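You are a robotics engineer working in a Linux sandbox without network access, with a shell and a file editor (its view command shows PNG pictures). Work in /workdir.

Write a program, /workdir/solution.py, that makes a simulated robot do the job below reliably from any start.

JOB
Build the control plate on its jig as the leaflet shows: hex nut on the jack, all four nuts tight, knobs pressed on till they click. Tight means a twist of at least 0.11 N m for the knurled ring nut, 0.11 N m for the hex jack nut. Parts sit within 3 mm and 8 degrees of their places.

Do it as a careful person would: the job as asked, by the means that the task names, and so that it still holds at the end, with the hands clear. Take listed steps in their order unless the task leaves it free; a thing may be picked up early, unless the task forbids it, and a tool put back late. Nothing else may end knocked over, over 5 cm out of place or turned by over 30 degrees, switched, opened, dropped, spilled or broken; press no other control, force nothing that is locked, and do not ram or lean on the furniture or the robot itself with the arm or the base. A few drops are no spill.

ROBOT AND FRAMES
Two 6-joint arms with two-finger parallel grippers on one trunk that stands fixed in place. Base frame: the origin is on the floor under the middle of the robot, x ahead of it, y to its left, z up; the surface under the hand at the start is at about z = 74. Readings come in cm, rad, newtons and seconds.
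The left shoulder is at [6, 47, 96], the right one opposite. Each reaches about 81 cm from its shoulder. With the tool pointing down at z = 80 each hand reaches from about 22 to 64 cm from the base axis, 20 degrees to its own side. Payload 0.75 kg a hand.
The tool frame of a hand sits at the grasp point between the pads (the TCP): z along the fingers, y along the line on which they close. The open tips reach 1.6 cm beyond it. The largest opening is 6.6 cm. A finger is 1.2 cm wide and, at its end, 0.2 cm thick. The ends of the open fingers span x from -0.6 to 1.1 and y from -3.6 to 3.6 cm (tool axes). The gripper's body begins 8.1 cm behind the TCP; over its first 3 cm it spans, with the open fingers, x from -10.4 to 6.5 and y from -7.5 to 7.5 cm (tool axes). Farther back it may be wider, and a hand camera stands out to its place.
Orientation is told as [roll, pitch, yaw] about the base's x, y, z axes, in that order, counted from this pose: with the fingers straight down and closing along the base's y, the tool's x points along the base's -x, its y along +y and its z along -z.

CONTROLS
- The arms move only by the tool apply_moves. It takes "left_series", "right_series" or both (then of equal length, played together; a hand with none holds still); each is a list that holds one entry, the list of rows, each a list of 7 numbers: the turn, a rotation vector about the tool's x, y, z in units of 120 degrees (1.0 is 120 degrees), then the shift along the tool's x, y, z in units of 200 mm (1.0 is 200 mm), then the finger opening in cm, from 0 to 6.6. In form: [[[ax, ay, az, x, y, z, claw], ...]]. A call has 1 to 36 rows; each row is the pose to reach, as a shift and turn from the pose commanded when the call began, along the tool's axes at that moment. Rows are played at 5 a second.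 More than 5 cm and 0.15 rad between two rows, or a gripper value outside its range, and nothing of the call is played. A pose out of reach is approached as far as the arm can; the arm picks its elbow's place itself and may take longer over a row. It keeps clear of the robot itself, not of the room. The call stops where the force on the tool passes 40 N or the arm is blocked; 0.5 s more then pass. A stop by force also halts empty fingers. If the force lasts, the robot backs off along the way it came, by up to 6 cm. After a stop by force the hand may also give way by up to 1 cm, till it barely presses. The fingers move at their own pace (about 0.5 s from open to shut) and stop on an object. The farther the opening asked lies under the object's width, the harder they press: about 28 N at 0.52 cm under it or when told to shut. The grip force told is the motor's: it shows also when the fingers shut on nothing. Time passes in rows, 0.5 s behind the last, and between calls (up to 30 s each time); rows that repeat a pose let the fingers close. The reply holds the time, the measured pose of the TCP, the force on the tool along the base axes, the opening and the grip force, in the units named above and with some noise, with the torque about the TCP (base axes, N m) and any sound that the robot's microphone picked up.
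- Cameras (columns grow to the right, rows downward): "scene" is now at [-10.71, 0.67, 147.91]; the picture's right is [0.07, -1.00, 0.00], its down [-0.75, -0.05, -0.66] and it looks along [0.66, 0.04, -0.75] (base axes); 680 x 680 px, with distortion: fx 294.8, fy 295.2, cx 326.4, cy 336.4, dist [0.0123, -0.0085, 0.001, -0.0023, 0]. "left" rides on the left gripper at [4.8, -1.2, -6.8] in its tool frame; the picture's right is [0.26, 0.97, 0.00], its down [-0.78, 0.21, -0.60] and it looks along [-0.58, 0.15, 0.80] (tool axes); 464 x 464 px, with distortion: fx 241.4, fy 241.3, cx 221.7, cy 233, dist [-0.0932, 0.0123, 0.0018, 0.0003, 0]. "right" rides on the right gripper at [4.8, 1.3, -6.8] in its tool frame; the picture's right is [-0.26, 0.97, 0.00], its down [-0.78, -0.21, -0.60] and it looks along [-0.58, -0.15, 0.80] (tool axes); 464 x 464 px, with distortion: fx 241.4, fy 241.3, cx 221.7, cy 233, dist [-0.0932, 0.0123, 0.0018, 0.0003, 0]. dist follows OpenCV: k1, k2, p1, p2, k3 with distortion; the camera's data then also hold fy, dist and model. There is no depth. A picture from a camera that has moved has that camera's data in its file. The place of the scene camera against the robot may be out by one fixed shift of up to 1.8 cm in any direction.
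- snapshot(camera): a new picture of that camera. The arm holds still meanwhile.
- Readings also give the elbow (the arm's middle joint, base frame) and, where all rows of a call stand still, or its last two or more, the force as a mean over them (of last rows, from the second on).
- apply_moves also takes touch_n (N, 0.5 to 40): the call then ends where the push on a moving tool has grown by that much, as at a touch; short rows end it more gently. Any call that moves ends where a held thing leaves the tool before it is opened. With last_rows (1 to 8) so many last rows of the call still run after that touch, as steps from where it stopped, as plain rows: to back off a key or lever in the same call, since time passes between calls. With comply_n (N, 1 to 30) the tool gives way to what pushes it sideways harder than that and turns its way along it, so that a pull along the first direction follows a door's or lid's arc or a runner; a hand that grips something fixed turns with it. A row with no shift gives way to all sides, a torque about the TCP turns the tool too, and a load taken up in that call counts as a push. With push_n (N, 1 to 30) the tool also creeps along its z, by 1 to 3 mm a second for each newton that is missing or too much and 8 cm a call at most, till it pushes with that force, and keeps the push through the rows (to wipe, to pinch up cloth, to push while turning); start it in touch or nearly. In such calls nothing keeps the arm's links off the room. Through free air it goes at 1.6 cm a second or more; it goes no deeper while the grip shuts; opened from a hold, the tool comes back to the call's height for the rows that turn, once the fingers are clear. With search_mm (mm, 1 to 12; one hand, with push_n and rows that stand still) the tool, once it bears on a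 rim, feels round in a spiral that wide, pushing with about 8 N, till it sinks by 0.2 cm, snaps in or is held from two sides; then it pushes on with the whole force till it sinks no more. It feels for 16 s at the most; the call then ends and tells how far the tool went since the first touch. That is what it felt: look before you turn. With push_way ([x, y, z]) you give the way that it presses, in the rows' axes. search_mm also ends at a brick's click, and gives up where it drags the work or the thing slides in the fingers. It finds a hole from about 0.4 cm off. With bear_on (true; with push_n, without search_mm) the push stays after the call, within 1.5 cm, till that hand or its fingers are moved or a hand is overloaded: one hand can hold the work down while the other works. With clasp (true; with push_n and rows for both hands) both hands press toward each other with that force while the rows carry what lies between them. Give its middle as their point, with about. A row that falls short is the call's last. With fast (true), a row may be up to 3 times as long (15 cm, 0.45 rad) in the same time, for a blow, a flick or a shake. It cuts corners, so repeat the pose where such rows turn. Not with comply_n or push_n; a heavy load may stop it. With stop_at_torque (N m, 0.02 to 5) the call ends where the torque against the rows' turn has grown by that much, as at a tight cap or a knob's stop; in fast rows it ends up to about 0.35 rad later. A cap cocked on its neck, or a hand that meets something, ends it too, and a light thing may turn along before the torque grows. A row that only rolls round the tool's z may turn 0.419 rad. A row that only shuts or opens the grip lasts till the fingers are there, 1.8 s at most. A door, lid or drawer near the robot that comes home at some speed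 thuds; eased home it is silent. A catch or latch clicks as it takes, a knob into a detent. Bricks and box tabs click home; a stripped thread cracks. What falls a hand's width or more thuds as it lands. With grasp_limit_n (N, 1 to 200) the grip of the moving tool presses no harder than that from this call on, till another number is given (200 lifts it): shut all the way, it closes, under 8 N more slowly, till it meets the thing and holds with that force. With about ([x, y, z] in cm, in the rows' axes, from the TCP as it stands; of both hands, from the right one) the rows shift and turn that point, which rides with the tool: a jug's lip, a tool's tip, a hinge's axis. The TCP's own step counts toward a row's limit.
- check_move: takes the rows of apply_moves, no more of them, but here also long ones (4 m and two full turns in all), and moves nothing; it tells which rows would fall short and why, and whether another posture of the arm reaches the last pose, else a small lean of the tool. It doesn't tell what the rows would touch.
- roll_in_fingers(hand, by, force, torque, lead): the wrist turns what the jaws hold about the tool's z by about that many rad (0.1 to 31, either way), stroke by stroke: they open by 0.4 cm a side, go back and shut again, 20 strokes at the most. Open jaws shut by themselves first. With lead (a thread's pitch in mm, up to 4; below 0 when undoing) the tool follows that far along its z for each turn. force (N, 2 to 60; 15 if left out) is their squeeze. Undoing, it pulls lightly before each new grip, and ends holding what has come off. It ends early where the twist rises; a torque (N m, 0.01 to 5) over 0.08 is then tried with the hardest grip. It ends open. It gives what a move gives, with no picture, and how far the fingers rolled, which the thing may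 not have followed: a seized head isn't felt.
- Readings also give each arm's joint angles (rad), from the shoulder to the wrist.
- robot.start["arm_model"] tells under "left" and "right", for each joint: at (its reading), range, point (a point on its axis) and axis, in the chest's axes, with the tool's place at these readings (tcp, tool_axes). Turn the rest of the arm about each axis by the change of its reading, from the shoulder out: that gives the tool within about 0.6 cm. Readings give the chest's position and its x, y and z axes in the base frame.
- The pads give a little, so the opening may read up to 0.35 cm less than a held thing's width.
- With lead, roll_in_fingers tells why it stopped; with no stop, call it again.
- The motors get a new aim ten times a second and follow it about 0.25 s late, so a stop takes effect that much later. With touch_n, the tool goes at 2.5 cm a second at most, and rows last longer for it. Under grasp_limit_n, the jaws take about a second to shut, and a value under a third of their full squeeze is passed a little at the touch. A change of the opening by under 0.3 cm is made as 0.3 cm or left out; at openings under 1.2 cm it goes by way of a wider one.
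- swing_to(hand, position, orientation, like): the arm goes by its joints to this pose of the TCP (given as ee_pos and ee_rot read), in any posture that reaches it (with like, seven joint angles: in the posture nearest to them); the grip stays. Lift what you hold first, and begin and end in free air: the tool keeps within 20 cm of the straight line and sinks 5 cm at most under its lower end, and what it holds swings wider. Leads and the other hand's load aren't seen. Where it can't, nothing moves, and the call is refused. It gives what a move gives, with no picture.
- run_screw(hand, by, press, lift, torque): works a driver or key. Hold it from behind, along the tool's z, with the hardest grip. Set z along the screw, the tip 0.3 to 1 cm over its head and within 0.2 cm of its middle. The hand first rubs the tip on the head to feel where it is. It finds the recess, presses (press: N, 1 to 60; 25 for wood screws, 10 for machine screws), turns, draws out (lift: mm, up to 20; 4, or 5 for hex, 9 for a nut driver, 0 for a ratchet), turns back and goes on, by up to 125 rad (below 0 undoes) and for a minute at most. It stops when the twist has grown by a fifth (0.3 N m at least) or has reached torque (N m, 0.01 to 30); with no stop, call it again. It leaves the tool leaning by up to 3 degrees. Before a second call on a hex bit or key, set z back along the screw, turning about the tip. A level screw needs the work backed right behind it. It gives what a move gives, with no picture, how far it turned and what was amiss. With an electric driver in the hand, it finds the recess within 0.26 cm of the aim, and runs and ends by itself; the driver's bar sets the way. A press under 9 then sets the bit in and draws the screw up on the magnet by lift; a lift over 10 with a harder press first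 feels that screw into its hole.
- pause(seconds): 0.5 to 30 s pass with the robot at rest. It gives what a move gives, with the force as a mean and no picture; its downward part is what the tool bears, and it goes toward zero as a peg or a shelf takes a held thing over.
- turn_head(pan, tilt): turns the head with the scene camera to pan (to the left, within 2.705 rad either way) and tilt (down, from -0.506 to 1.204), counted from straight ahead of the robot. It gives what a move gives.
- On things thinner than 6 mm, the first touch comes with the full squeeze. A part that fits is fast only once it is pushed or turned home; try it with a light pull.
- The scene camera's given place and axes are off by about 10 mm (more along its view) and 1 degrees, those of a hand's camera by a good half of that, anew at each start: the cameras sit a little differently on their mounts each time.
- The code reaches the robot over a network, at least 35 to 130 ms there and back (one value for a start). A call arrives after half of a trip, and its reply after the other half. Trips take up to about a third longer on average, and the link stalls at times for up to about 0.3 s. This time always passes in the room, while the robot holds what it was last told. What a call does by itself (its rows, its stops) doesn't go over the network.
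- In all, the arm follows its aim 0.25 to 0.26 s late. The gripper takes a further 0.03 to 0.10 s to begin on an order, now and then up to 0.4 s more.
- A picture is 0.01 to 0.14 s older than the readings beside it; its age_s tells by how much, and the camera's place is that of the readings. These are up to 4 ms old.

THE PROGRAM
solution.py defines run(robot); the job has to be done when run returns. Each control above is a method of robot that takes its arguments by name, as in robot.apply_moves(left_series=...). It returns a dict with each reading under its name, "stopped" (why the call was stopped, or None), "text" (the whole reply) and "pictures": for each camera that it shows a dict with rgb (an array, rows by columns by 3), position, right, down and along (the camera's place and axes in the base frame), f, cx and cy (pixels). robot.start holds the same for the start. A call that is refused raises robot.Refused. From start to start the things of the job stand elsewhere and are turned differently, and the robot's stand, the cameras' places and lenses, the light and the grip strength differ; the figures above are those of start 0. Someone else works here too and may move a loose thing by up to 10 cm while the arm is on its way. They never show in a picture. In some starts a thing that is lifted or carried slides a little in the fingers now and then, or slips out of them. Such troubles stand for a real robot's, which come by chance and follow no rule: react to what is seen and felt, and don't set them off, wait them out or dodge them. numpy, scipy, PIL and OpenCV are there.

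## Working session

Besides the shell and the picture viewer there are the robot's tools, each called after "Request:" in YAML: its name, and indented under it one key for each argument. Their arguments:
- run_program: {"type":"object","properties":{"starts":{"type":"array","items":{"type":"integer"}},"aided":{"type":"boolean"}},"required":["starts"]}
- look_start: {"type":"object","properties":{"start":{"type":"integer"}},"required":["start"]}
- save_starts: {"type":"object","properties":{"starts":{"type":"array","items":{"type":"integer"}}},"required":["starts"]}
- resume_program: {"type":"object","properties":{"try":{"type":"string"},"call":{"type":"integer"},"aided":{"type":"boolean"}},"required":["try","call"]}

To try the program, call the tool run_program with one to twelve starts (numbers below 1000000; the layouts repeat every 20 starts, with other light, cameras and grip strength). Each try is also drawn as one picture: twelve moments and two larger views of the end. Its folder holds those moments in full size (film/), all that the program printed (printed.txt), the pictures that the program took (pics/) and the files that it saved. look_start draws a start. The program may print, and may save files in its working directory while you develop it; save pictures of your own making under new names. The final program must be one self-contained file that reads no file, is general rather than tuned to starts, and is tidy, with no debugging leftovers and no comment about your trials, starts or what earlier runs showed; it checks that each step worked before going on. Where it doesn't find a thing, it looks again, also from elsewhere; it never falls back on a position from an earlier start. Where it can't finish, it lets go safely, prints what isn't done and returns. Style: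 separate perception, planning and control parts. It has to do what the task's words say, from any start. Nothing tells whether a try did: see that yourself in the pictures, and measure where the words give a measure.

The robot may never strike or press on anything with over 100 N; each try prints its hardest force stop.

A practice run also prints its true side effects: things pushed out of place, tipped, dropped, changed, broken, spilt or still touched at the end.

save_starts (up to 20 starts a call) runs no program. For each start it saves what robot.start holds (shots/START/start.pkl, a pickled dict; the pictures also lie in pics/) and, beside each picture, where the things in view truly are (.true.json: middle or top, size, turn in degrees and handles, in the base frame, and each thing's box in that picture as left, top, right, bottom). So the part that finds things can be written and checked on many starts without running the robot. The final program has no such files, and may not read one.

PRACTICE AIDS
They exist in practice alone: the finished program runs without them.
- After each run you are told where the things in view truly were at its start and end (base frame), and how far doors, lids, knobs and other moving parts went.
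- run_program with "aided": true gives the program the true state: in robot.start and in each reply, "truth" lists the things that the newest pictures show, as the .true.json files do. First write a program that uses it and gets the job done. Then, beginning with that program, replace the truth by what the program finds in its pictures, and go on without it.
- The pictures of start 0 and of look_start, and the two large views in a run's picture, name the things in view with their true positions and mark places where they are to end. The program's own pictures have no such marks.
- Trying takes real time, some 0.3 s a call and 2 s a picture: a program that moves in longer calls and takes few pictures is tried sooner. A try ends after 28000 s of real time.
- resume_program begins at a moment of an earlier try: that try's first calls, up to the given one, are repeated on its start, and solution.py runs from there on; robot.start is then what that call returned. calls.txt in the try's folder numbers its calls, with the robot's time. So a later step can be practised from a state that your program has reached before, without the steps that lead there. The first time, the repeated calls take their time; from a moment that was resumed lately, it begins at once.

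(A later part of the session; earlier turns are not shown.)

```bash
cd /workdir; cat src/5_arm.py src/6_see.py
```

```text
# ============================================================ control: one arm

FLANGE = np.array([[0, 0, 1.0], [0, 1, 0], [-1, 0, 0]])
FINGERS_DOWN = np.diag([-1.0, 1, -1])
JOINT_AXES = (UP, Y_AXIS, Y_AXIS, X_AXIS, Y_AXIS, X_AXIS)
FULL_OPEN = 6.6
SOFTNESS = np.array([0, 1, 0.9, 2.5, 2.3, 0])
CREEP = 0.04                                # how far a hand that has come down sinks on in one call
LEARNING = (0.4, 0.6, 0.3, 0.3, 0.3, 0.3)
SURE_PLAY = (0.7, 0.9, 0.7, 0.7, 0.7, 0.7)


class Linkage:
    """The arm's kinematics. Joints: waist, shoulder, elbow bend, forearm roll, wrist pitch, wrist roll."""

    def __init__(self, model, chest):
        points = np.array(model["point"], float)
        self.shoulder = points[1] + chest
        self.upper, self.fore = norm(points[3] - points[1]), norm(points[5] - points[3])
        self.hand = norm(model["tcp"] - points[5])
        self.reach = np.sqrt(self.upper ** 2 + self.fore ** 2 + 2 * self.upper * self.fore * np.cos(0.39))
        rise = np.arcsin((points[3, 2] - points[1, 2]) / self.upper)
        if (points[3] - points[1])[:2] @ (points[5] - points[1])[:2] < 0:
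            rise = np.pi - rise
        self.lowest = model["range"][1][1] - model["at"][1] - rise
        self.roll_limit = model["range"][6][1]

    def chain(self, q):
        """Tool pose, and the axis and a point of each joint."""
        R, at, axes, points = np.eye(3), self.shoulder, [], []
        for axis, angle, length in zip(JOINT_AXES, q, (0, self.upper, self.fore, 0, 0, self.hand)):
            axes.append(R @ axis)
            points.append(at)
            R = R @ turn(axis * angle)
            at = at + R[:, 0] * length
        return pose(at, R @ FLANGE), np.array(axes), np.array(points)

    def tool(self, q):
        return self.chain(q)[0]

    def joints(self, T):
        """Joint angles for a tool pose or a stack of them; beyond reach the elbow is straight."""
        wrist = T[..., :3, 3] - self.hand * T[..., :3, 2] - self.shoulder
        waist = np.arctan2(wrist[..., 1], wrist[..., 0])
        cosine = ((wrist * wrist).sum(-1) - self.upper ** 2 - self.fore ** 2) / (2 * self.upper * self.fore)
        bend = np.arccos(np.clip(cosine, -1, 1))
        shoulder = (-np.arctan2(wrist[..., 2], norm(wrist[..., :2], axis=-1))
                    - np.arctan2(self.fore * np.sin(bend), self.upper + self.fore * np.cos(bend)))
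        forearm = Rotation.from_euler("ZY", np.c_[waist.ravel(), (shoulder + bend).ravel()]).as_matrix()
        M = forearm.reshape(waist.shape + (3, 3)).swapaxes(-1, -2) @ T[..., :3, :3] @ FLANGE.T
        return np.stack([waist, shoulder, bend, np.arctan2(M[..., 1, 0], -M[..., 2, 0]),
                         np.arccos(np.clip(M[..., 0, 0], -1, 1)), np.arctan2(M[..., 0, 1], M[..., 0, 2])], -1)

    def slack(self, q):
        """The smallest angle left to a limit or a singular posture."""
        _, shoulder, bend, forearm, pitch, roll = np.moveaxis(q, -1, 0)
        return np.min([self.lowest - 0.04 - shoulder, (bend - 0.36) / 2, 2.7 - bend, 1.5 - abs(forearm),
                       pitch - 0.3, 2.1 - pitch, self.roll_limit - 0.12 - abs(roll)], axis=0)


class Calibration:
    """Kalman filter for where the arm truly is: its base, its joints' zeros and its camera's mount."""

    SIGHTING = np.diag(np.square([0.02] * 3 + [0.0008] * 3))

    def __init__(self, linkage, base, mount):
        self.linkage, self.base, self.mount = linkage, base, mount.copy()
        self.zeros = np.zeros(6)
        self.spread = np.diag(np.square([2.0, 2.0, 0.7, 0.006, 0.006, 0.05]
                                        + [0.02, 0.012, 0.012, 0.045, 0.04, 0.055] + [0.45] * 3 + [0.008] * 3))

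    def tool(self, q):
        return self.base @ self.linkage.tool(q + self.zeros)

    def joints(self, T):
        return self.linkage.joints(inverse(self.base) @ T) - self.zeros

    def rates(self, q, pivot):
        """The twist of the camera about pivot for each unit of each unknown."""
        tool, axes, points = self.linkage.chain(q + self.zeros)
        axes, points, camera = axes @ self.base[:3, :3].T, carry(self.base, points), self.base @ tool @ self.mount
        frame = (self.base @ tool)[:3, :3].T

        def spins(directions, through):
            return np.c_[np.cross(directions, pivot - through), directions]

        def slides(directions):
            return np.c_[directions, np.zeros((3, 3))]

        return np.vstack([slides(np.eye(3)), spins(np.eye(3), np.zeros(3)), spins(axes, points),
                          slides(frame), spins(frame, camera[:3, 3])]).T

    def doubt(self, q, pivot):
        J = self.rates(q, pivot)
        return J @ self.spread @ J.T + self.SIGHTING

    def absorb(self, J, error, noise):
        gain = self.spread @ J.T @ np.linalg.inv(J @ self.spread @ J.T + noise)
        step = gain @ error
        self.spread = self.spread - gain @ J @ self.spread
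        self.spread = (self.spread + self.spread.T) / 2
        self.base = twist(step[:6], np.zeros(3)) @ self.base
        self.zeros = self.zeros + step[6:12]
        self.mount = twist(step[12:], self.mount[:3, 3]) @ self.mount

    def learn_camera(self, q, camera, information, pivot):
        """Take in a measured camera pose."""
        self.spread[:3, :3] += np.eye(3) * 0.012 ** 2
        noise = np.linalg.inv(information + 1e-3 * np.eye(6)) + self.SIGHTING
        error = untwist(camera @ inverse(self.tool(q) @ self.mount), pivot)
        self.absorb(self.rates(q, pivot), error, noise)

    def learn_mount(self, mount, information):
        """Take in a measured pose of the camera in the tool frame."""
        noise = np.linalg.inv(information + 1e-3 * np.eye(6)) + self.SIGHTING / 2
        self.absorb(np.eye(18)[12:], untwist(mount @ inverse(self.mount), self.mount[:3, 3]), noise)


class Arm:
    """Moves one arm in the work frame, making up for the friction of its joints."""

    def __init__(self, robot, side):
        self.robot, self.side = robot, side
        self.linkage = Linkage(robot.start["arm_model"][side], np.array(robot.start["chest position"]))
        self.clicks = 0                 # how many have been heard
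        self.take(robot.start)
        self.told_mount = inverse(self.linkage.tool(self.q)) @ View(robot.start["pictures"][side]).told
        self.cal = Calibration(self.linkage, np.eye(4), self.told_mount)
        self.order = self.q.copy()      # the joint angles last commanded
        self.in_step = False            # whether that order is known exactly
        self.claw, self.squeeze = FULL_OPEN, 200
        # How far each joint stays off its order after it has moved up (row 0) or down (row 1).
        self.lag = np.array([[-2, 4, -4, -3, -3, -5], [2, 45, 9, 3, 6, 5]]) * 1e-3
        self.play_used = np.full(6, 0.5)    # 1 where a joint is about to move up, 0 where down

    def take(self, reply):
        R = Rotation.from_euler("xyz", reply[self.side + "_ee_rot"]).as_matrix() @ FINGERS_DOWN
        self.q = self.linkage.joints(pose(reply[self.side + "_ee_pos"], R))
        self.opening = reply[self.side + "_width"]
        self.force = np.array(reply[self.side + "_force"])
        self.moment = np.array(reply[self.side + "_moment"])
        self.reply = reply
        self.clicks += "snap" in reply["text"] or "click" in reply["text"]
        if reply.get("stopped") or "heard" in reply["text"]: note('TEXT', self.side, reply["stopped"], [l for l in reply["text"].split("\n") if not l.startswith(("left_", "right_", "chest", "head pan", "time"))])

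    @property
    def tool(self):
        return self.cal.tool(self.q)

    def slack(self, T):
        return self.linkage.slack(self.cal.joints(T))

    @property
    def tip(self):
        return carry(self.tool, TIP)

    @property
    def shoulder(self):
        return carry(self.cal.base, self.linkage.shoulder)

    def wrist(self, T):
        return T[:3, 3] - self.linkage.hand * T[:3, 2]

    def beyond_reach(self, T):
        """The level way by which the wrist lies too far out for a tool pose, zero if it does not."""
        out = self.wrist(T) - self.shoulder
        return unit(out * [1, 1, 0]) * max(0, norm(out[:2]) - np.sqrt(self.linkage.reach ** 2 - out[2] ** 2))

    def call(self, control, **arguments):
        try:
            return getattr(self.robot, control)(**arguments)
        except self.robot.Refused as refusal:
            raise Trouble(f"a move was refused: {refusal}") from None

    def snapshot(self):
        view = View(self.robot.snapshot(camera=self.side)["pictures"][self.side])
        view.q, view.opening = self.q, self.opening
        self.locate(view)
        return view

    def locate(self, view):
        """Set a view's camera and fingers from the calibration."""
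        view.tool = self.cal.tool(view.q)
        view.T = view.tool @ self.cal.mount
        view.screens = fingers_at(view.tool, view.opening)

    def play(self, orders, claw=None, **options):
        """Command a list of joint angles, one for each row."""
        self.claw = self.claw if claw is None else float(np.clip(claw, 0, FULL_OPEN))
        poses, last = [], self.order
        for order in orders:
            step = untwist(inverse(self.linkage.tool(last)) @ self.linkage.tool(order), np.zeros(3))
            swing = max(norm(step[3:]), abs(order - last).max())
            parts = int(max(norm(step[:3]) / 4.2, swing / (0.4 if options.get("fast") else 0.135))) + 1
            poses += [last + (order - last) * (k + 1) / parts for k in range(parts)]
            last = order
        while poses:
            back, rows = inverse(self.linkage.tool(self.order)), []
            for order in poses[:36]:
                step = untwist(back @ self.linkage.tool(order), np.zeros(3))
                if rows and norm(step[3:]) > 2.6:
                    break
                rows.append([*map(float, step[3:] / deg(120)), *map(float, step[:3] / 20), self.claw])
            reply = self.call("apply_moves", **{self.side + "_series": [rows]}, **options)
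            band = np.maximum(self.lag[1] - self.lag[0], 2e-3) * SURE_PLAY
            for order in poses[:len(rows)]:
                self.play_used, self.order = np.clip(self.play_used + (order - self.order) / band, 0, 1), order
            poses = poses[len(rows):]
            self.take(reply)
            if reply["stopped"]:
                self.order, self.play_used, self.in_step = self.q - self.lag.mean(0), np.full(6, 0.5), False
                return reply["stopped"]
        return None

    def swing(self, q):
        """Go to joint angles by an absolute order, so that the commanded pose is known exactly."""
        T = self.linkage.tool(q)
        angles = Rotation.from_matrix(T[:3, :3] @ FINGERS_DOWN).as_euler("xyz")
        reply = self.call("swing_to", hand=self.side, position=T[:3, 3].tolist(), orientation=angles.tolist())
        self.take(reply)
        self.in_step = not reply["stopped"]
        self.order, self.play_used = q.copy() if self.in_step else self.q - self.lag.mean(0), np.full(6, 0.5)
        self.check(reply["stopped"])

    def path(self, goals, pace, fast=False, q=None):
        """Joint angles along straight lines of the tool through the goals."""
        route, q = [], self.q if q is None else q
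        for goal in goals:
            start, end = self.cal.tool(q), self.cal.joints(goal)
            if self.linkage.slack(end) < -0.05:
                raise Trouble("out of reach")
            count = int(max(norm(goal[:3, 3] - start[:3, 3]) / pace, norm(goal[:3, 2] - start[:3, 2]) / 0.08,
                            abs(end[5] - q[5]) / (0.35 if fast else 0.125))) + 1
            for share in np.arange(1, count + 1) / count:
                axis = unit(start[:3, 2] + share * (goal[:3, 2] - start[:3, 2]))
                side = unit(np.cross(axis, X_AXIS))
                joints = self.cal.joints(pose(start[:3, 3] + share * (goal[:3, 3] - start[:3, 3]),
                                              np.c_[np.cross(side, axis), side, axis]))
                joints[5] = q[5] + share * (end[5] - q[5])
                route.append(joints)
            q = end
        return route

    def orders(self, route):
        """The orders for a route, each joint ahead by its lag, and the way that each joint moves last."""
        at, order, heading, orders = self.q, self.order, np.zeros(6), []
        for q in route:
            moves = abs(q - at) > 6e-4
            heading = np.where(moves, np.sign(q - at), heading)
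            order = np.where(moves, q - np.where(heading > 0, *self.lag), order)
            at = np.where(moves, q, at)
            orders.append(order)
        return orders, heading

    def follow(self, route, claw=None, free=True, **options):
        """Run through joint angles; in free air, learn the joints' lags."""
        start, (orders, heading) = self.q, self.orders(route)
        stopped = self.play(orders + orders[-1:], claw, **options)
        if free and self.in_step:
            for j in np.flatnonzero(heading):
                row, gone = int(heading[j] < 0), (self.q[j] - start[j]) * heading[j]
                lag = self.q[j] - self.order[j]
                if abs(gone) > 2e-3 or (self.lag[row, j] - lag) * heading[j] > 0:
                    self.lag[row, j] += np.clip(LEARNING[j] * (lag - self.lag[row, j]), -0.005, 0.005)
        return stopped

    def move(self, *goals, claw=None, pace=2.5, **options):
        """Go through tool poses in free air."""
        self.check(self.follow(self.path(goals, pace, options.get("fast")), claw, **options))

    def steps(self, shift, point=TIP):
        """Joint steps for a small shift of a point of the tool, by the shoulder and the light wrist joints."""
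        tool, axes, points = self.linkage.chain(self.q + self.cal.zeros)
        rates = np.cross(axes, carry(tool, point) - points) @ self.cal.base[:3, :3].T
        ease = np.array([0.1, 1, 0.1, 1, 1, 0])
        return ease * (np.linalg.pinv(rates.T * ease) @ shift)

    def taken_up(self, step):
        """The order at which the joints are just about to follow a step."""
        band = (self.lag[1] - self.lag[0]) * SURE_PLAY
        ahead = np.minimum(band * (1 - self.play_used), np.maximum(self.q - self.order - self.lag[0] + 1.5e-3, 0))
        return self.order + np.where(step > 4e-4, ahead, 0) - np.where(step < -4e-4, band * self.play_used, 0)

    def nudge(self, shift, point=TIP):
        """Shift the tool a little from where it is."""
        step, count = self.steps(shift, point), int(norm(shift) / 0.2) + 1
        if shift[2] < 0.1:
            step[1] = max(step[1], 0)
        order = self.taken_up(step)
        self.check(self.play([order + step * min(1, (k + 1) / count) for k in range(count + 1)]))

    def glide(self, goal, point=TIP, sideways=0.08, over=0.07, under=0.14):
        """Come down until a point of the tool is where the goal puts it; tells what is left."""
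        for left in range(8, -1, -1):
            miss = carry(goal, point) - carry(self.tool, point)
            drop = -miss[2]
            aligned = norm(miss[:2]) < sideways * (1 + 0.2 * max(0, 5 - left))
            if left == 0 or aligned and -under < drop < over:
                note('glide', 8 - left, miss)
                return miss
            if drop < -under:
                self.move(shifted(self.tool, UP * (1.2 - drop)), shifted(goal, UP * 0.5), pace=0.5)
            else:
                share = 1.0 if drop < 0.3 and (aligned or left < 4) else 0.6
                self.nudge(np.r_[miss[:2], -max(drop * share - CREEP, 0)], point)

    def sink(self, goal, point=TIP, firmness=0.45, pace=0.25):
        """Come down to a goal until the tool bears lightly on something; tells how high over the goal it is."""
        def miss():
            return carry(goal, point) - carry(self.tool, point)

        owed = 0.0
        for _ in range(14):
            left = -miss()[2]
            if left < 0.08 or owed > firmness:
                break
            step = min(left, pace + 0.15 * (owed < 0.05 and left > 0.6))
            self.nudge(np.r_[miss()[:2], -step], point)
            owed = max(0, owed + step - left - miss()[2])
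        note('sink', _, owed, miss(), self.force)
        return -miss()[2]

    def relax(self, claw=None):
        """Stop pressing on whatever the tool touches."""
        self.check(self.play([self.q - self.lag.mean(0)] * 2, claw))
        self.play_used[:] = 0.5

    def bearing(self, depth):
        """The joint steps that press straight down, as hard as a spring sunk by depth."""
        tool, axes, points = self.linkage.chain(self.q + self.cal.zeros)
        levers = -np.cross(axes, carry(tool, TIP) - points)[:, 2]
        step = levers * SOFTNESS
        return step * depth / (step @ levers)

    def wiggle(self, radius, depth, spin=0.0, turns=3):
        """Bear down while the wrist leads the tool round a widening spiral."""
        down = self.bearing(depth)
        order, share = self.taken_up(down * [0, 1, 0, 0, 0, 0]) + down, np.arange(1, 11 * turns + 1) / (11 * turns)
        size, phase = (0.08 + radius * share) / 21.5, 2 * np.pi * turns * share
        orders = np.tile(order, (len(share), 1))
        orders[:, 3:] += np.c_[size * np.sin(phase), size * np.cos(phase), spin * np.sin(phase * 5 / 3)]
        self.check(self.play([*orders, order, order]))

    def circling(self, pivot, arc, pace, sway):
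        """A route that turns the tool round an upright axis while shoulder and elbow rest.

        The wrist sways sideways by up to sway, to keep the fingers level where the tool has to lean."""
        start, route = self.tool, []
        out = unit((pivot - self.shoulder) * [1, 1, 0])
        side, behind = np.cross(UP, out), pivot - self.wrist(start)
        for angle in np.linspace(0, arc, int(abs(arc) / pace) + 2)[1:]:
            T, q = twist(np.r_[0, 0, 0, UP * angle], pivot) @ start, self.q.copy()
            if sway:
                offset = np.clip((behind @ out) * (T[:3, 1] @ out) / max(T[:3, 1] @ side, 0.01), -sway, sway)
                q[0] += (offset + behind @ side) / ((pivot - behind - self.shoulder) @ out)
            wrist = self.wrist(self.cal.tool(q))
            R = turn(np.cross(unit(pivot - self.wrist(T)), unit(pivot - wrist))) @ T[:3, :3]
            route.append(self.cal.joints(pose(wrist + self.linkage.hand * R[:, 2], R)))
        return route

    def clamp(self, depth):
        """Shut the fingers, then bear down."""
        down = self.bearing(depth)
        self.play([self.order, self.taken_up(down * [0, 1, 0, 0, 0, 0]) + down], 0)

    @staticmethod
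    def check(stopped):
        if stopped:
            raise Trouble("the arm was stopped")

    def grip(self, opening, squeeze=None):
        """Move the fingers alone."""
        options = {}
        if squeeze is not None and squeeze != self.squeeze:
            self.squeeze = options["grasp_limit_n"] = squeeze
        self.play([self.order], opening, **options)


# ============================================================ perception: the arms' true places, and what lies where

def sight_fingers(arm, view):
    """Refine the camera's mount from the outline of the fingers."""
    cal = arm.cal
    ends = Shape([Solid(carry(T, shape.solids[0].corners), step=0.12)
                  for shape, T in fingers_at(np.eye(4), view.opening)])
    view.T, view.screens = cal.mount.copy(), []
    front = np.vstack([np.einsum("nkj,nj->nk", s.normals, view.eye - s.points) > 0 for s in ends.solids])
    keep = (front[:, 0] != front[:, 1]) & (ends.points[:, 2] > -1.8)
    spread = cal.spread[12:, 12:] + cal.SIGHTING
    starts = [np.eye(4)]
    if spread[:3, :3].trace() > 0.2 ** 2:
        sight, index = unit(TIP - view.eye), np.flatnonzero(keep)
        starts = []
        for depth in (-0.9, -0.45, 0, 0.45, 0.9):
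            T = pose(sight * depth)
            shift, _ = best_shift(view, *view.trace(ends, T, index)[1:], 40)
            tip = carry(T, TIP)
            starts.append(shifted(T, view.eye + view.rays(view.pixels(tip) + shift)[0] * norm(tip - view.eye) - tip))
    fit = max((fit_shape(view, ends, np.eye(4), spread, view.eye, reaches=WIDE, start=T, keep=keep) for T in starts),
              key=lambda f: f.score)
    if fit.score > 0.6:
        cal.learn_mount(inverse(fit.T) @ view.T, fit.information / 4)
    arm.locate(view)


def sight_station(arm, view, others=()):
    """Refine the calibration from the jig and the peg board, if the view shows them."""
    cal = arm.cal
    index = view.visible(STATION, np.eye(4), others)
    if len(index) < 60:
        return
    pivot = STATION.points[index].mean(0)
    doubt = cal.doubt(view.q, pivot)
    points, _, normals, _ = view.trace(STATION, np.eye(4), index)
    J = view.leverage(points, normals, pivot)
    blur = np.sqrt(np.percentile(((J @ doubt) * J).sum(1), 80))
    start = None
    if blur > 1.5:
        sight = unit(pivot - view.eye)
        roll = 2.5 * np.sqrt(sight @ doubt[3:, 3:] @ sight)
        rolls = np.linspace(-roll, roll, 2 * int(roll / 0.03) + 1) if roll > 0.03 else (0,)
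        start = swing_onto(view, STATION, np.eye(4), min(3 * blur, 50), rolls, others)
    reaches = (6, 5, 4) + WIDE if blur > 3 else WIDE if blur > 0.7 else FINE
    fit = fit_shape(view, STATION, np.eye(4), doubt * 2, pivot, others, reaches, start)
    if fit.score > 0.55 and fit.amount > 40:
        # Undo the pull of the prior, so that the filter does not count it twice.
        step = untwist(fit.T, pivot)
        information = fit.information / 4
        step += np.linalg.solve(fit.information + 1e-3 * np.eye(6), np.linalg.solve(doubt * 2, step))
        cal.learn_camera(view.q, inverse(twist(step, pivot)) @ view.T, information, pivot)
        arm.locate(view)
        view.placed = True
    note('station', arm.side, blur, fit.score, fit.amount, untwist(fit.T, pivot))


def sight_held(view, kind, grip, others):
    """The pose in the tool frame of a part that is held, where it was or where it has slid to, and its score."""
    frame = np.kron(np.eye(2), view.tool[:3, :3])

    def fit(spread, slide=np.zeros(6)):
        part = Part(kind, view.tool @ twist(slide, TIP) @ grip)
        return refit(view, part, frame @ np.diag(np.square(spread)) @ frame.T, others)

    slid = (0.3, 0.05, 0.2, 0.03, 0.15, 0.08)
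    best = fit((0.06, 0.04, 0.03, 0.015, 0.02, 0.03))
    first = best.score
    rivals = [fit(slid)]
    if max(best.score, rivals[0].score) < 0.55:
        rivals += [fit(slid, np.array([x, 0, 0, 0, pitch, 0])) for x in (-0.6, -0.3, 0, 0.3, 0.6) for pitch in (-0.4, 0, 0.4)]
    rival = max(rivals, key=lambda part: part.score)
    best = rival if rival.score > best.score + 0.04 else best
    note('held', kind.name, first, rival.score, untwist(inverse(grip) @ inverse(view.tool) @ best.T, np.zeros(3)))
    SHOW(view, [best], 'held')
    return inverse(view.tool) @ best.T, best.score


SEATED, ASKEW, MISSING, HIDDEN = "seated", "askew", "missing", "hidden"


def sight_step(colours, step, expected, others, closely):
    """What a view tells of a step's part on the jig, and the part as it is seen."""
    view, kind = colours.view, step.kind
    share, area = colours.vouch(expected, others)
    if area < 0.3:
        return HIDDEN, expected
    if not closely:
        return SEATED if share > 0.35 else MISSING, expected
    lifts = (0, step.release + 0.15 - step.rest) if kind in (PLATE, WASHER) else (0,)
    spread = loose(0.06, 0.08, 0.03, 0.12) if kind in (POT, JACK) else loose(0.08, 0.15, 0.05, 0.08)
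    swing = {POT: 0.3, JACK: 0.15, HEX_NUT: 0.54}.get(kind, 0)
    part = max((refit(view, Part(kind, shifted(expected.T, UP * lift)), spread, others, swing=swing) for lift in lifts),
               key=lambda part: part.score)
    share, (x, y, z) = max(share, colours.vouch(part, others)[0]), part.T[:3, 3] - step.pose(step.rest)[:3, 3]
    yaw = abs(wrap(yaw_of(part.T), np.pi)) * (kind in (POT, JACK, PLATE))
    right = np.hypot(x, y) < 0.25 and z < step.slack and tilt_of(part.T) < step.tilt and yaw < deg(6.5)
    verdict = MISSING if share < 0.45 else SEATED if right and part.score > 0.42 else ASKEW
    note('sight', kind.name, step.y, verdict, share, area, part.score, part.T[:3, 3], np.degrees(tilt_of(part.T)), np.degrees(yaw))
    SHOW(view, [part], 'sight')
    return verdict, part


class Bench:
    """What is known to lie where."""

    def __init__(self):
        self.loose, self.built = [], {}     # parts on the bench; parts on the jig by their steps

    def all(self, kind):
        return [part for part in self.loose if part.kind is kind]

    def bodies(self, *without):
        return [part.body for part in [*self.built.values(), *self.loose] if part not in without]

    def take_in(self, view, kinds, centre, reach, toppled=False):
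        """Bring the loose parts of some kinds up to date from a view round a place."""
        sought = [part for part in self.loose if part.kind in kinds]
        known = FIXTURES + self.bodies(*sought)
        found = find_plate(view, centre, reach, known) if PLATE in kinds else find_parts(view, kinds, centre, reach, known, toppled)
        for old in sought:
            distance = norm(old.middle - view.eye)
            rivals = [new for new in found if norm(new.middle - old.middle) < 1.4 or new.kind is PLATE]
            if rivals and old.distance and distance > 1.4 * old.distance:
                found = [new for new in found if new not in rivals]
            elif rivals or distance < 24 and norm((old.middle - centre)[:2]) < reach / 2:
                self.loose.remove(old)
        self.loose += found
        note('found', centre, [(p.kind.name, p.T[:3, 3].round(1).tolist(), round(np.degrees(yaw_of(p.T))), round(np.degrees(tilt_of(p.T))), round(float(p.edges), 2), round(float(p.score), 2)) for p in found])
        SHOW(view, found, 'found', False)
```

```bash
cd /workdir; cat src/7_plan.py; cat dev/main.py dev/opts.py dev/ed.py
```

```text
# ============================================================ planning

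LEANS = deg([0] + [way * lean for lean in (3, 6, 9, 12, 16, 20, 25, 30, 35, 40, 45) for way in (-1, 1)])
RELAY_COST = 1.5
SPREAD_TO_TAKE = 1.6                        # how much wider than a part the fingers come down
SPREAD_TO_TURN = 0.95                       # and how much wider than a nut they turn back
PAD_TILT = deg(3.5)                         # how far the fingers may be off level on a nut
SWAY = 2.2                                  # how far the wrist may sway to keep them so
UNSEEN_HEIGHT = 3.3                         # no loose thing is taller


def hold(height, yaw, lean, tilt=0.0, width=0.0, offset=0.0):
    """The tool's pose in the frame of a part that it holds, the low corner of the higher tip at a height."""
    frame = turn(UP * yaw) @ turn(X_AXIS * tilt)
    R = frame @ turn(Y_AXIS * lean) @ FINGERS_DOWN
    inset = min(0.22, 1.5 * abs(lean))
    rise = (TIP_X1 - TIP[0] - inset) * abs(np.sin(lean)) - width / 2 * abs(np.tan(tilt))
    return pose(UP * height + frame @ (offset, 0, rise) - R @ (TIP - X_AXIS * np.sign(lean) * inset), R)


@functools.cache
def grasps(kind):
    """Ways to hold a kind of part, by turn about its axis and by variant, and what speaks against each variant."""
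    yaws, variants = deg(np.arange(0, 360, 60 if kind is HEX_NUT else 10)), [(lean, 0, 0) for lean in LEANS]
    if kind is PLATE:
        yaws = deg([90, 270])
        variants = list(itertools.product(LEANS, deg([0, -4, 4, -8, 8, -12, 12]), np.arange(-6, 7) * 1.05))
    table = [[hold(kind.grip_height, yaw, lean, tilt, kind.grip_width, offset) for lean, tilt, offset in variants]
             for yaw in yaws]
    return np.array(table), np.array([(offset / 5) ** 2 / 2 for _, _, offset in variants])


def hand_points(*openings):
    """Points on the outside of the hand, in its tool frame."""
    tip, root = FINGER_END[:4], FINGER_END[4:]
    rings = [tip + (root - tip) * share for share in (0, 0.12, 0.26, 0.42, 0.6, 0.8, 1)]
    finger = np.vstack([np.vstack([ring[:2], np.linspace(ring[2], ring[3], 4)]) for ring in rings] + [FINGER_ROOT[4:8]])
    fingers = [(finger + Y_AXIS * opening / 2) * [1, side, 1] for opening in openings for side in (1, -1)]
    return np.vstack(fingers + [HAND_BODY.corners])


class Obstacles:
    """What the hand has to keep clear of."""

    def __init__(self, bodies):
        self.relief = Relief(bodies)
        self.near, self.wide = (cv2.dilate(self.relief.grid, cv2.getStructuringElement(cv2.MORPH_ELLIPSE, (size, size)))
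                                for size in (3, 11))

    @staticmethod
    def heights(points, grid):
        """How high points lie over a relief and over the leaflets."""
        return points[..., 2] - np.maximum(grid[Relief.cells(points)], (points[..., 0] - LEAFLET_FOOT) / LEAFLET_SLANT)

    def clearance(self, points):
        """How far points lie over all that is known and over any loose thing that is not."""
        return min(self.heights(points, self.wide).min(), points[..., 2].min() - UNSEEN_HEIGHT)

    def free(self, point, radius):
        disc = np.vstack([level(circle(r, sides=16), 0) for r in np.arange(0.3, radius, 0.6)])
        return not self.wide[Relief.cells(point + disc)].any()


def spread_over(tools, points):
    return points @ tools[..., :3, :3].swapaxes(-1, -2) + tools[..., None, :3, 3]


def rate_poses(arm, obstacles, kind, tools, extra=0.0):
    """For tool poses that take or leave a part: what speaks against each, and how far it has to be raised.

    With extra leeway for raising, the arm's limits are also taken less strictly."""
    cost, lift = np.full(tools.shape[:-2], np.inf), np.zeros(tools.shape[:-2])
    joints = arm.cal.joints(tools)
    slack = np.minimum(arm.linkage.slack(joints), arm.slack(shifted(tools, UP * 2.5)))
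    lean, tilt = np.arccos(np.clip(-tools[..., 2, 2], -1, 1)), abs(tools[..., 2, 1])
    good = (slack > (-0.03 if extra else 0.005)) & (lean < deg(58 if extra else 52)) & (tilt < (0.32 if extra else 0.24))
    if good.any():
        points = spread_over(tools[good], hand_points(kind.grip_width + 0.6, kind.grip_width + SPREAD_TO_TAKE))
        lift[good] = np.maximum(-obstacles.heights(points, obstacles.near).min(-1), 0)
        crowding = np.clip(-obstacles.heights(points, obstacles.wide) - lift[good, None], 0, 0.5).mean(-1)
        cost[good] = 12 * crowding
    cost += ((lean / kind.easy_lean) ** 2 + (tilt / 0.16) ** 2 + (lift / kind.leeway) ** 2) / 2
    cost += 0.3 * np.clip(1 - slack / 0.04, 0, 2) + 0.5 * np.clip(2 - joints[..., 2] / 0.35, 0, 1) ** 2
    cost += 0.06 * (joints[..., 5] / 2) ** 4
    return np.where(lift > kind.leeway + extra, np.inf, cost), lift


def pairings(first, second):
    """For each turn of a part between two places: the least cost of a grasp that suits both, and its index."""
    total = np.array([first + np.roll(second, -steps, 0) for steps in range(len(first))]).reshape(len(first), -1)
    return total.min(1), total.argmin(1)


def same_looks(kind, count):
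    """The steps out of count to a full turn after which a kind of part looks the same."""
    return range(0, count, 1 if kind.period is None else max(1, round(kind.period * count / (2 * np.pi))))


def waysides(arms, obstacles, kind):
    """Free places where a part can be set down, those best reached by both arms first."""
    def remoteness(point):
        return max(norm((point - arm.shoulder)[:2]) for arm in arms)

    if kind is PLATE:
        return [pose(PLATE_STAND)]
    places = []
    grid = [np.array([x, y, 0.0]) for x in np.arange(BENCH[0] + 5, -5, 2.5) for y in np.arange(-12, 21, 2.5)]
    for point in sorted(grid, key=remoteness):
        if len(places) < 3 and all(norm(point - p) > 4 for p in places) and obstacles.free(point, 3.5):
            places.append(point)
    if kind in RINGS:
        around = level(circle(0.78, sides=8), 0)
        pegs = [peg for peg in PEGS if obstacles.relief.at(peg + around).max() < PEG_TOP - 0.3]
        places += sorted(pegs, key=remoteness)[:2]
    return [pose(point) for point in places]


Carry = collections.namedtuple("Carry", "cost arm part grasp touch target direct")


def plan_carry(arms, obstacles, part, goal):
    """The best way to take a part to its goal, or else to a wayside from which it can be taken there."""
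    kind = part.kind
    table, drawback = grasps(kind)
    count, plans = len(table), []

    def rate(arm, T):
        return rate_poses(arm, obstacles, kind, T @ table)

    def add(cost, arm, index, target, direct):
        lift = takes[arm][1].flat[index]
        grasp = inverse(part.T) @ shifted(part.T @ table.reshape(-1, 4, 4)[index], UP * lift)
        plans.append(Carry(cost, arm, part, grasp, kind not in TALL_PARTS and bool(lift > 0), target, direct))

    takes = {arm: rate(arm, part.T) for arm in arms}
    leaves = {}
    for arm in arms:
        cost = rate(arm, goal)[0]
        leaves[arm] = np.min([np.roll(cost, -steps, 0) for steps in same_looks(kind, count)], axis=0)
        total = takes[arm][0] + leaves[arm] + drawback
        add(total.min(), arm, total.argmin(), goal, True)
    if kind is not PLATE and min(plan.cost for plan in plans) > RELAY_COST:
        for place in waysides(arms, obstacles, kind):
            there = {arm: rate(arm, place)[0] for arm in arms}
            onward = np.min([pairings(leaves[arm], there[arm])[0] for arm in arms], axis=0)
            for arm in arms:
                cost, index = pairings(takes[arm][0], there[arm])
                steps = (cost + onward).argmin()
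                target = place @ upright((0, 0, 0), 2 * np.pi * steps / count)
                add(RELAY_COST + cost[steps] + onward[steps], arm, index[steps], target, False)
    return min(plans, key=lambda plan: plan.cost)


def plan_setting(arm, obstacles, kind, grip, target, extra, any_turn=False):
    """Turn a target so that a part with pose grip in the hand is best set down there: cost, pose, gap left."""
    period = deg(10) if any_turn or kind.period is None or kind is HEX_NUT else kind.period
    targets = np.array([target @ upright((0, 0, 0), yaw) for yaw in np.arange(0, 2 * np.pi - 1e-6, period)])
    tools = targets @ inverse(grip)
    cost, lift = rate_poses(arm, obstacles, kind, tools, extra)
    cost += 0.08 * norm(tools[:, :3, 1] - arm.tool[:3, 1], axis=1)
    return cost.min(), targets[cost.argmin()], lift[cost.argmin()]


def plan_look(arm, obstacles, target, distance, roll=0.0, lean=0.0, tilt=0.0):
    """A tool pose that points at a place from a distance, leaning no more than it has to."""
    out = np.asarray(target) - arm.shoulder
    heading = turn(UP * np.arctan2(out[1], out[0])) @ turn(X_AXIS * tilt)
    for back in (0, 3, 6, 10, 15):
        for lean in np.arange(lean, deg(50), deg(3)):
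            R = heading @ turn(-Y_AXIS * lean) @ turn(UP * roll) @ FINGERS_DOWN
            T = pose(target - R @ (TIP + UP * (distance + back)), R)
            if arm.slack(T) > 0.03 and obstacles.clearance(carry(T, hand_points(FULL_OPEN))) > 1:
                return T
        lean = 0.0
    raise Trouble("no place to look from")


def plan_way(arm, obstacles, goal, points):
    """Tool poses that lead up, across and down to a goal with the given points of the tool frame clear."""
    def aloft(T, z):
        T = shifted(T, UP * max(0, z - carry(T, TIP)[2]))
        return shifted(T, -arm.beyond_reach(T))

    z = min(arm.tip[2], carry(goal, TIP)[2])
    for _ in range(8):
        way = [aloft(arm.tool, z), aloft(goal, z)]
        across = arm.path(way[1:], 1.0, True, arm.cal.joints(way[0]))
        tools = np.array([arm.cal.tool(q) for q in across[::2]] + way)
        short = 1.0 - obstacles.clearance(spread_over(tools, points))
        if short < 0:
            break
        z += short + 0.2
    return [way[0], way[0], way[1], way[1], goal]


def plan_stroke(arm, nut, height):
    """The grip from which a nut is turned furthest clockwise, by how much, and how far the wrist sways."""
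    out = nut.middle - arm.shoulder
    heading, length = np.arctan2(out[1], out[0]), arm.linkage.hand + TIP_Z
    place = upright(nut.middle * [1, 1, 0], heading)
    for short in np.arange(0, 9, 0.1):      # how far the wrist stays short of the nut
        sway = SWAY * (short > length * PAD_TILT)
        half = np.arctan2(sway, short) + np.arcsin(length * PAD_TILT / np.hypot(sway, short)) if sway else 2.6
        yaw = half
        if nut.kind is HEX_NUT:
            yaw -= (heading + half - yaw_of(nut.T) + 0.1) % HEX_NUT.period - 0.1
        if sway:
            wrist = turn(-UP * yaw) @ [-short, -np.clip(short * np.tan(min(yaw, 1.5)), -sway, sway), 0] / length
            start = place @ hold(height, yaw, np.arcsin(wrist[0]), -np.arcsin(wrist[1]), nut.kind.grip_width)
        else:
            start = place @ pose(UP * height, turn(-Y_AXIS * short / length)) @ hold(0, yaw, 0) @ pose(X_AXIS * 0.15)
        if not arm.beyond_reach(shifted(start, UP * 0.5)).any():
            return start, yaw + half, sway
    raise Trouble(f"the {nut.kind.name} is out of reach")


def plan_order(arms):
    """All steps in the leaflet's order; nuts within easy reach come first, as they steady the work for the rest."""
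    def stretch(step):
        tool = step.pose(step.rest) @ hold(0, 0, 0)
        return min(norm(arm.beyond_reach(tool)) for arm in arms) * (step.kind in NUTS)

    return [step for stage in STAGES for step in sorted(stage, key=stretch)]
from harness import *
import traceback,json,sys
cv2.setNumThreads(1)
def shown(view,parts,tag,crop=True):
    items=[(p.kind.shape,p.T,(0,255,0)) for p in parts]
    if crop and parts[0].kind is not PLATE: im=overlay(view,items,3,parts[0].middle,70 if parts[0].kind in RINGS else 90); im=cv2.resize(im,(420,420),interpolation=cv2.INTER_AREA)
    else: im=overlay(view,items,1)
    cv2.putText(im,f'{core.CALLS[0]} {tag}',(4,30),0,.55,(0,255,255),2); cv2.imwrite(f'o{core.CALLS[0]:04d}_{tag}.jpg',im,[1,88])
    B=JOB[0].bench
    d=dict(T=view.T,tool=view.tool,opening=view.opening,parts=[(p.kind.name,p.T) for p in parts],bodies=[(p.kind.name,p.T) for p in B.built.values()],loose=[(p.kind.name,p.T) for p in B.loose],focal=view.focal,centre=view.centre,lens=view.lens,png=cv2.imencode('.png',view.rgb)[1])
    pickle.dump(d,open(f'v{core.CALLS[0]:04d}_{tag}.pkl','wb'))
KINDS={k.name:k for k in RINGS+TALL_PARTS+(PLATE,)}
ALL=[s for st in STAGES for s in st]
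def kind_of(n): return KINDS[n]
def step_of(i): return ALL[i]
core.Kind.__reduce__=lambda s:(kind_of,(s.name,))
core.Step.__reduce__=lambda s:(step_of,(ALL.index(s),))
JOB=[None]; TR=[None]; STOP=[None]; T0=time.time()
class Enough(Exception): pass
def check(job,task,step):
    for a in job.hands.arms: a.reply={k:v for k,v in a.reply.items() if k!='pictures'}
    pickle.dump((core.CALLS[0],job),open(f'ck{core.CALLS[0]:04d}.pkl','wb')); note('TASK',task,step.kind.name,step.y,'t',TIME[0],'cpu',round(time.process_time()),'real',round(time.time()-T0))
    if STOP[0] and STOP[0](task,step): raise Enough()
TIME=[0]
_take=Arm.take
def take(s,reply):
    _take(s,reply); TIME[0]=reply.get('time_s')
    if TR[0] and hasattr(s,'order'):
        names=[];f=sys._getframe(1)
        while f and len(names)<4: names.append(f.f_code.co_name); f=f.f_back
        pickle.dump(dict(n=core.CALLS[0],side=s.side,who=names,q=s.q,order=s.order.copy(),tip=s.tip,force=s.force,moment=s.moment,opening=s.opening,used=s.play_used.copy(),lag=s.lag.copy(),t=TIME[0],stopped=reply.get('stopped')),TR[0]); TR[0].flush()
Arm.take=take
def start(robot,path=None):
    robot=begin(robot); core.SHOWN[0]=shown; core.CHECKS[0]=check; TR[0]=open('trace.pkl','wb')
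    if path:
        job=load(path); job.robot=job.hands.robot=robot
        for a in job.hands.arms: a.robot=robot
    else: job=Job(robot)
    JOB[0]=job
    return job
def run(robot):
    path=None; s=os.getcwd().split('start')[-1]
    if robot.start['time_s']>0: path=json.load(open('/workdir/dev/resume.json'))[s]
    job=start(robot,path)
    import opts
    STOP[0]=lambda task,step: opts.stop(int(s),task,step,job)
    try:
        if not path: job.set_up()
        opts.before(int(s),job)
        job.build(); job.withdraw(); note('DONE'); print('DONE',core.CALLS[0],'calls',list(job.shortcomings())); opts.after(int(s),job)
    except Enough: note('ENOUGH'); opts.after(int(s),job)
    except Exception as e:
        note('FAILED',traceback.format_exc()); print('FAILED',repr(e))
from harness import *
import main
def stop(s,task,step,job): return time.time()-main.T0>55*60
def before(s,job): pass
def after(s,job): pass
def sub(f,a,b,n=1):
    s=open(f).read(); assert s.count(a)>=1,(f,a); open(f,'w').write(s.replace(a,b,n))
def between(f,a,b,new):
    s=open(f).read(); i=s.index(a); j=s.index(b,i) if b else len(s); open(f,'w').write(s[:i]+new+s[j:])
g,m,v,f,a,see,p,j=['/workdir/src/'+n for n in('1_geometry.py','2_models.py','3_view.py','4_find.py','5_arm.py','6_see.py','7_plan.py','8_job.py')]
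```

```bash
cd /workdir; cat dev/lg.sh; grep -n "TASK\|TROUBLE\|FAILED\|\] put \|found" runs/034_start127/log.txt | tail -60 | cut -c1-260
```

```text
#!/bin/bash
# usage: lg.sh RUN_START [from-call] [to-call] [exclude]
cd /workdir; R=$(ls -d runs/*$1 | tail -1); awk -v a=${2:-0} -v b=${3:-99999} '{ if ($1 ~ /^\[[0-9]+\]$/) n=substr($1,2,length($1)-2)+0; if (n>=a && n<=b) print }' $R/log.txt | grep -Ev "${4:-station|CHECKPOINT}" | sed -e 's/  */ /g' -e 's/\[ /[/g' | cut -c1-${W:-200}
763:[1270] TASK fetch knob 6.300 t 1699.200 cpu 92 real 2550
766:[1272] found [-9.593 -4.949  0.   ] [('knob', [-8.2, -9.7, -0.0], 0, 0, 0.65, 1.02)]
769:[1274] found [-8.247 -9.744  0.   ] [('knob', [-9.6, -5.0, -0.0], 2, 0, 0.62, 1.28)]
772:[1276] found [-9.556 -4.974  0.   ] [('knob', [-8.3, -9.7, -0.0], -1, 0, 0.65, 1.05)]
775:[1278] found [-8.253 -9.739  0.   ] [('knob', [-9.6, -5.0, 0.0], 2, 0, 0.61, 1.27)]
778:[1280] found [-9.562 -4.976  0.   ] [('knob', [-8.2, -9.7, -0.0], 1, 0, 0.61, 0.97)]
781:[1282] found [-8.234 -9.743  0.   ] [('knob', [-9.6, -5.0, -0.0], 2, 0, 0.58, 1.24)]
784:[1284] found [-9.573 -4.976  0.   ] [('knob', [-8.2, -9.7, -0.0], 1, 0, 0.64, 1.05)]
787:[1286] found [-8.234 -9.75   0.   ] [('knob', [-9.6, -5.0, -0.0], 0, 0, 0.64, 1.27), ('knob', [-8.3, -9.8, -0.0], 1, 0, 0.53, 1.04)]
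788:[1286] TROUBLE no knob is to be found
789:[1289] TASK fetch knob 6.300 t 1724.300 cpu 98 real 2575
792:[1291] found [-9.561 -4.985  0.   ] [('knob', [-8.2, -9.7, -0.0], -2, 0, 0.64, 1.04)]
795:[1293] found [-8.247 -9.745  0.   ] [('knob', [-9.6, -5.0, -0.0], 0, 0, 0.62, 1.28)]
798:[1295] found [-9.55  -4.998  0.   ] []
801:[1297] found [-14.807   0.709   0.   ] [('knob', [-9.6, -4.9, -0.0], 4, 0, 0.63, 1.06)]
804:[1299] TROUBLE the knob is no longer where it was
805:[1302] TASK fetch knob 6.300 t 1741.800 cpu 101 real 2589
808:[1304] found [-9.583 -4.948  0.   ] [('knob', [-8.2, -9.7, -0.0], 1, 0, 0.66, 1.09)]
811:[1306] found [-8.244 -9.735  0.   ] [('knob', [-9.6, -5.0, -0.0], 0, 0, 0.63, 1.29)]
814:[1308] found [-9.574 -4.963  0.   ] [('knob', [-8.2, -9.7, -0.0], -2, 0, 0.67, 1.09)]
817:[1310] found [-8.236 -9.741  0.   ] [('knob', [-9.5, -5.0, 0.0], 1, 0, 0.62, 1.28)]
820:[1312] found [-9.55  -4.995  0.   ] [('knob', [-8.2, -9.7, -0.0], 0, 0, 0.69, 1.13)]
823:[1314] found [-8.246 -9.743  0.   ] [('knob', [-9.6, -5.0, -0.0], 1, 0, 0.61, 1.24)]
826:[1316] found [-9.561 -4.993  0.   ] [('knob', [-8.2, -9.7, -0.0], -1, 0, 0.65, 1.1)]
829:[1318] found [-8.239 -9.729  0.   ] [('knob', [-9.6, -5.0, -0.0], 0, 0, 0.62, 1.26)]
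830:[1318] TROUBLE no knob is to be found
831:[1321] TASK fetch knob 6.300 t 1766.500 cpu 106 real 2610
834:[1323] found [-9.557 -4.958  0.   ] []
837:[1325] found [-14.807   0.709   0.   ] [('knob', [-9.6, -4.9, -0.0], -1, 0, 0.58, 1.03)]
851:[1357] TASK take_off knob 6.300 t 1809.600 cpu 108 real 2665
865:[1382] put knob 0.606 [-14.987   0.603   0.   ]
866:[1382] TASK fetch knob 6.300 t 1837.000 cpu 109 real 2696
869:[1384] found [-9.593 -4.938  0.   ] [('knob', [-8.2, -9.7, -0.0], 2, 0, 0.64, 1.06)]
872:[1386] found [-8.25 -9.73  0.  ] [('knob', [-9.6, -5.0, -0.0], 1, 0, 0.58, 1.22)]
875:[1388] found [-9.555 -4.976  0.   ] [('knob', [-8.3, -9.8, -0.0], 1, 0, 0.63, 1.07)]
878:[1390] found [-8.253 -9.756  0.   ] [('knob', [-9.6, -5.0, -0.0], 0, 0, 0.63, 1.29), ('knob', [-8.3, -9.7, -0.0], 0, 0, 0.56, 1.01)]
882:[1392] TROUBLE the knob is no longer where it was
883:[1395] TASK fetch knob 6.300 t 1853.800 cpu 112 real 2709
886:[1397] found [-9.556 -4.979  0.   ] [('knob', [-8.2, -9.7, -0.0], 1, 0, 0.64, 1.08)]
889:[1399] found [-8.234 -9.743  0.   ] [('knob', [-9.6, -5.0, -0.0], 0, 0, 0.63, 1.28)]
892:[1401] found [-9.57  -4.957  0.   ] [('knob', [-8.2, -9.7, -0.0], 2, 0, 0.64, 1.07)]
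895:[1403] found [-8.246 -9.729  0.   ] [('knob', [-9.6, -5.0, -0.0], 1, 0, 0.62, 1.28)]
898:[1405] found [-9.559 -4.982  0.   ] [('knob', [-8.2, -9.8, -0.0], 5, 0, 0.6, 1.02)]
901:[1407] found [-8.216 -9.765  0.   ] [('knob', [-9.6, -5.0, -0.0], 3, 0, 0.61, 1.28)]
904:[1409] found [-9.558 -4.969  0.   ] [('knob', [-8.2, -9.7, -0.0], 1, 0, 0.65, 1.07)]
907:[1411] found [-8.231 -9.746  0.   ] [('knob', [-9.6, -5.0, -0.0], 0, 0, 0.62, 1.28)]
908:[1411] TROUBLE no knob is to be found
909:[1414] TASK fetch knob 6.300 t 1878.500 cpu 117 real 2731
912:[1416] found [-9.561 -4.985  0.   ] [('knob', [-8.2, -9.7, -0.0], -1, 0, 0.64, 1.08)]
915:[1418] found [-8.244 -9.742  0.   ] [('knob', [-9.6, -5.0, -0.0], 0, 0, 0.61, 1.24)]
918:[1420] found [-9.561 -4.988  0.   ] [('knob', [-8.2, -9.8, -0.0], 1, 0, 0.65, 1.08)]
921:[1422] found [-8.242 -9.772  0.   ] [('knob', [-9.6, -5.0, -0.0], 1, 0, 0.6, 1.24)]
924:[1424] found [-9.572 -4.975  0.   ] [('knob', [-8.2, -9.7, -0.0], -1, 0, 0.65, 1.08)]
927:[1426] found [-8.245 -9.73   0.   ] [('knob', [-9.6, -5.0, -0.0], 3, 0, 0.61, 1.27)]
930:[1428] found [-9.582 -4.98   0.   ] [('knob', [-8.2, -9.8, -0.0], 0, 0, 0.63, 1.05)]
933:[1430] found [-8.239 -9.751  0.   ] [('knob', [-9.6, -5.0, 0.0], 3, 0, 0.59, 1.26)]
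934:[1430] TROUBLE no knob is to be found
935:[1430] FAILED Traceback (most recent call last):
946:    raise Trouble(f"no {step.kind.name} is to be found")
947:core.Trouble: no knob is to be found
```

```bash
cd /workdir; grep -n "TASK\|TROUBLE\|FAILED\|\] put \|held\|grip\|INSP\|TEXT\|plan" runs/034_start129/log.txt | head -90 | cut -c1-220
```

```text
36:[62] TASK fetch pot 6.300 t 93.900 cpu 16 real 103
37:[62] plan pot 0.000 left [-14.495   8.342   0.   ] 0.022 False True [0.  6.3 1.8]
40:[66] plan pot 0.000 left [-14.521   8.334  -0.001] 0.014 False True [0.  6.3 1.8]
44:[73] grip [ 0.059 -0.029 -0.016] 0.720 32.700 [-14.563   8.354   1.483]
45:[74] held pot 0.709 0.712 [ 0.014 -0.02   0.004 -0.004 -0.003  0.003]
47:[77] held pot 0.741 0.751 [-0.011  0.006  0.02   0.006  0.002 -0.009]
52:[87] TASK fetch pot 2.100 t 125.400 cpu 17 real 129
53:[87] plan pot 0.016 left [-12.25   -8.857   0.   ] 0.012 False True [0.  2.1 1.8]
56:[89] plan pot 0.017 left [-12.221  -8.877   0.001] 0.011 False True [0.  2.1 1.8]
60:[100] TROUBLE the fingers did not get down round the pot
61:[103] TASK fetch pot 2.100 t 147.000 cpu 18 real 145
62:[103] plan pot 0.018 left [-12.252  -8.892   0.002] 0.012 False True [0.  2.1 1.8]
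65:[105] plan pot 0.018 left [-12.205  -8.867   0.001] 0.010 False True [0.  2.1 1.8]
69:[113] grip [ 0.008  0.049 -0.006] 0.720 32.700 [-12.291  -8.917   1.467]
71:[114] held pot 0.538 0.538 [ 0.005  0.048  0.004  0.006  0.007 -0.   ]
73:[117] held pot 0.730 0.737 [ 0.01  -0.013  0.003  0.001 -0.007  0.011]
78:[132] TASK fetch pot -2.100 t 183.800 cpu 19 real 175
79:[132] plan pot 0.141 left [ 3.421 29.766 -0.   ] 2.996 False True [ 0.  -2.1  1.8]
81:[134] plan pot 0.141 left [ 3.4   29.793  0.001] 3.007 False True [ 0.  -2.1  1.8]
84:[141] grip [ 0.058  0.011 -0.001] 0.690 33.300 [ 3.204 29.89   1.454]
85:[142] held pot 0.605 0.621 [-0.013  0.001  0.003 -0.006  0.002  0.001]
87:[145] held pot 0.412 0.450 [ 0.004 -0.072 -0.014 -0.009  0.001  0.037]
88:[145] TROUBLE the pot is not to be seen in the fingers
90:[147] held pot 0.325 0.369 [ 0.451  1.061  0.098  0.413 -0.166 -0.012]
91:[149] held pot 0.354 0.531 [ 0.19   0.895  0.345  0.497 -0.099  0.092]
92:[149] TROUBLE in recovery the pot cannot be set down as it is held
94:[151] held pot 0.530 0.603 [ 0.472  0.983 -0.073  0.34  -0.175  0.037]
97:[158] put pot 0.122 [-13.912  -7.369  -0.   ]
100:[162] TASK fetch pot -2.100 t 235.500 cpu 22 real 223
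101:[162] plan pot 0.118 left [-14.761  -5.025   0.001] 3.002 False True [ 0.  -2.1  1.8]
104:[166] plan pot 0.117 left [-14.755  -5.057  -0.   ] 3.001 False True [ 0.  -2.1  1.8]
107:[172] grip [-0.01  -0.049 -0.021] 0.720 33.000 [-14.749  -5.126   1.513]
108:[173] held pot 0.716 0.718 [-0.011  0.011  0.001 -0.     0.001 -0.004]
110:[176] held pot 0.763 0.768 [-0.026  0.003  0.017  0.001  0.007  0.005]
115:[189] TASK fetch jack -6.300 t 274.200 cpu 24 real 256
116:[189] plan jack 3.652 left [17.031  1.432 -0.001] 30.008 False True [ 0.   -6.3   0.78]
118:[191] plan jack 3.657 left [17.032  1.408 -0.002] 30.028 False True [ 0.   -6.3   0.78]
121:[199] grip [0.106 0.022 0.018] 0.690 32.700 [17.174  1.249  2.582]
122:[200] held jack 0.706 0.706 [ 0.043 -0.068  0.035 -0.012 -0.015 -0.008]
124:[203] held jack 0.692 0.695 [-0.014 -0.008 -0.001 -0.005  0.005 -0.004]
129:[216] TASK fetch plate 0 t 306.300 cpu 26 real 286
130:[216] plan plate 1.162 left [12.003 -0.025  1.725] 20.449 False True [0.  0.  3.4]
136:[218] plan plate 1.145 left [11.974  0.003  1.728] 19.975 False True [0.  0.  3.4]
140:[227] grip [ 0.013 -0.048  0.024] 3.510 33.000 [12.013  4.031  1.214]
142:[228] held plate 0.898 0.902 [-0.014 -0.007  0.016  0.001  0.015  0.003]
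143:[231] held plate 0.870 0.872 [ 0.    -0.005  0.006 -0.001  0.004 -0.001]
152:[250] INSPECTED plate 0 askew
161:[254] INSPECTED pot 6.300 askew
167:[258] INSPECTED pot 2.100 askew
168:[258] TASK take_off plate 0 t 362.200 cpu 31 real 348
173:[272] grip [ 0.026 -0.024  0.   ] 3.240 33.200 [0.808 4.051 2.71 ]
174:[272] TROUBLE the fingers missed the plate
181:[281] INSPECTED plate 0 askew
182:[281] TASK take_off plate 0 t 392.200 cpu 33 real 374
187:[292] grip [-0.032  0.005  0.   ] 3.270 33.300 [0.962 4.205 2.748]
188:[292] TROUBLE the fingers missed the plate
195:[301] INSPECTED plate 0 askew
196:[301] TASK take_off plate 0 t 417.000 cpu 35 real 396
201:[312] grip [-0.108  0.012  0.   ] 3.240 32.700 [0.715 4.086 2.722]
202:[312] TROUBLE the fingers missed the plate
207:[319] INSPECTED plate 0 askew
208:[319] TASK take_off plate 0 t 439.000 cpu 36 real 415
213:[331] grip [-0.081 -0.004  0.   ] 3.270 33.000 [0.959 4.147 2.708]
214:[331] TROUBLE the fingers missed the plate
219:[338] INSPECTED plate 0 askew
220:[338] TASK take_off plate 0 t 462.400 cpu 37 real 434
225:[348] grip [ 0.07  -0.034  0.   ] 3.270 33.000 [0.974 4.036 2.713]
226:[348] TROUBLE the fingers missed the plate
231:[355] INSPECTED plate 0 askew
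232:[355] TASK take_off plate 0 t 484.000 cpu 38 real 455
237:[365] grip [ 0.011 -0.048  0.   ] 3.240 33.000 [0.805 4.041 2.73 ]
238:[365] TROUBLE the fingers missed the plate
245:[374] INSPECTED plate 0 askew
246:[374] TASK take_off plate 0 t 508.500 cpu 40 real 479
251:[384] grip [-0.028 -0.021  0.   ] 4.470 33.000 [0.397 3.892 2.665]
252:[384] TROUBLE the fingers missed the plate
259:[393] INSPECTED plate 0 seated
260:[393] TASK take_off plate 0 t 532.200 cpu 42 real 497
265:[404] grip [0.005 0.022 0.092] 0.000 30.900 [0.53  3.83  2.796]
266:[404] TROUBLE the fingers missed the plate
267:[404] FAILED Traceback (most recent call last):
275:    hands.pick(plan)
```

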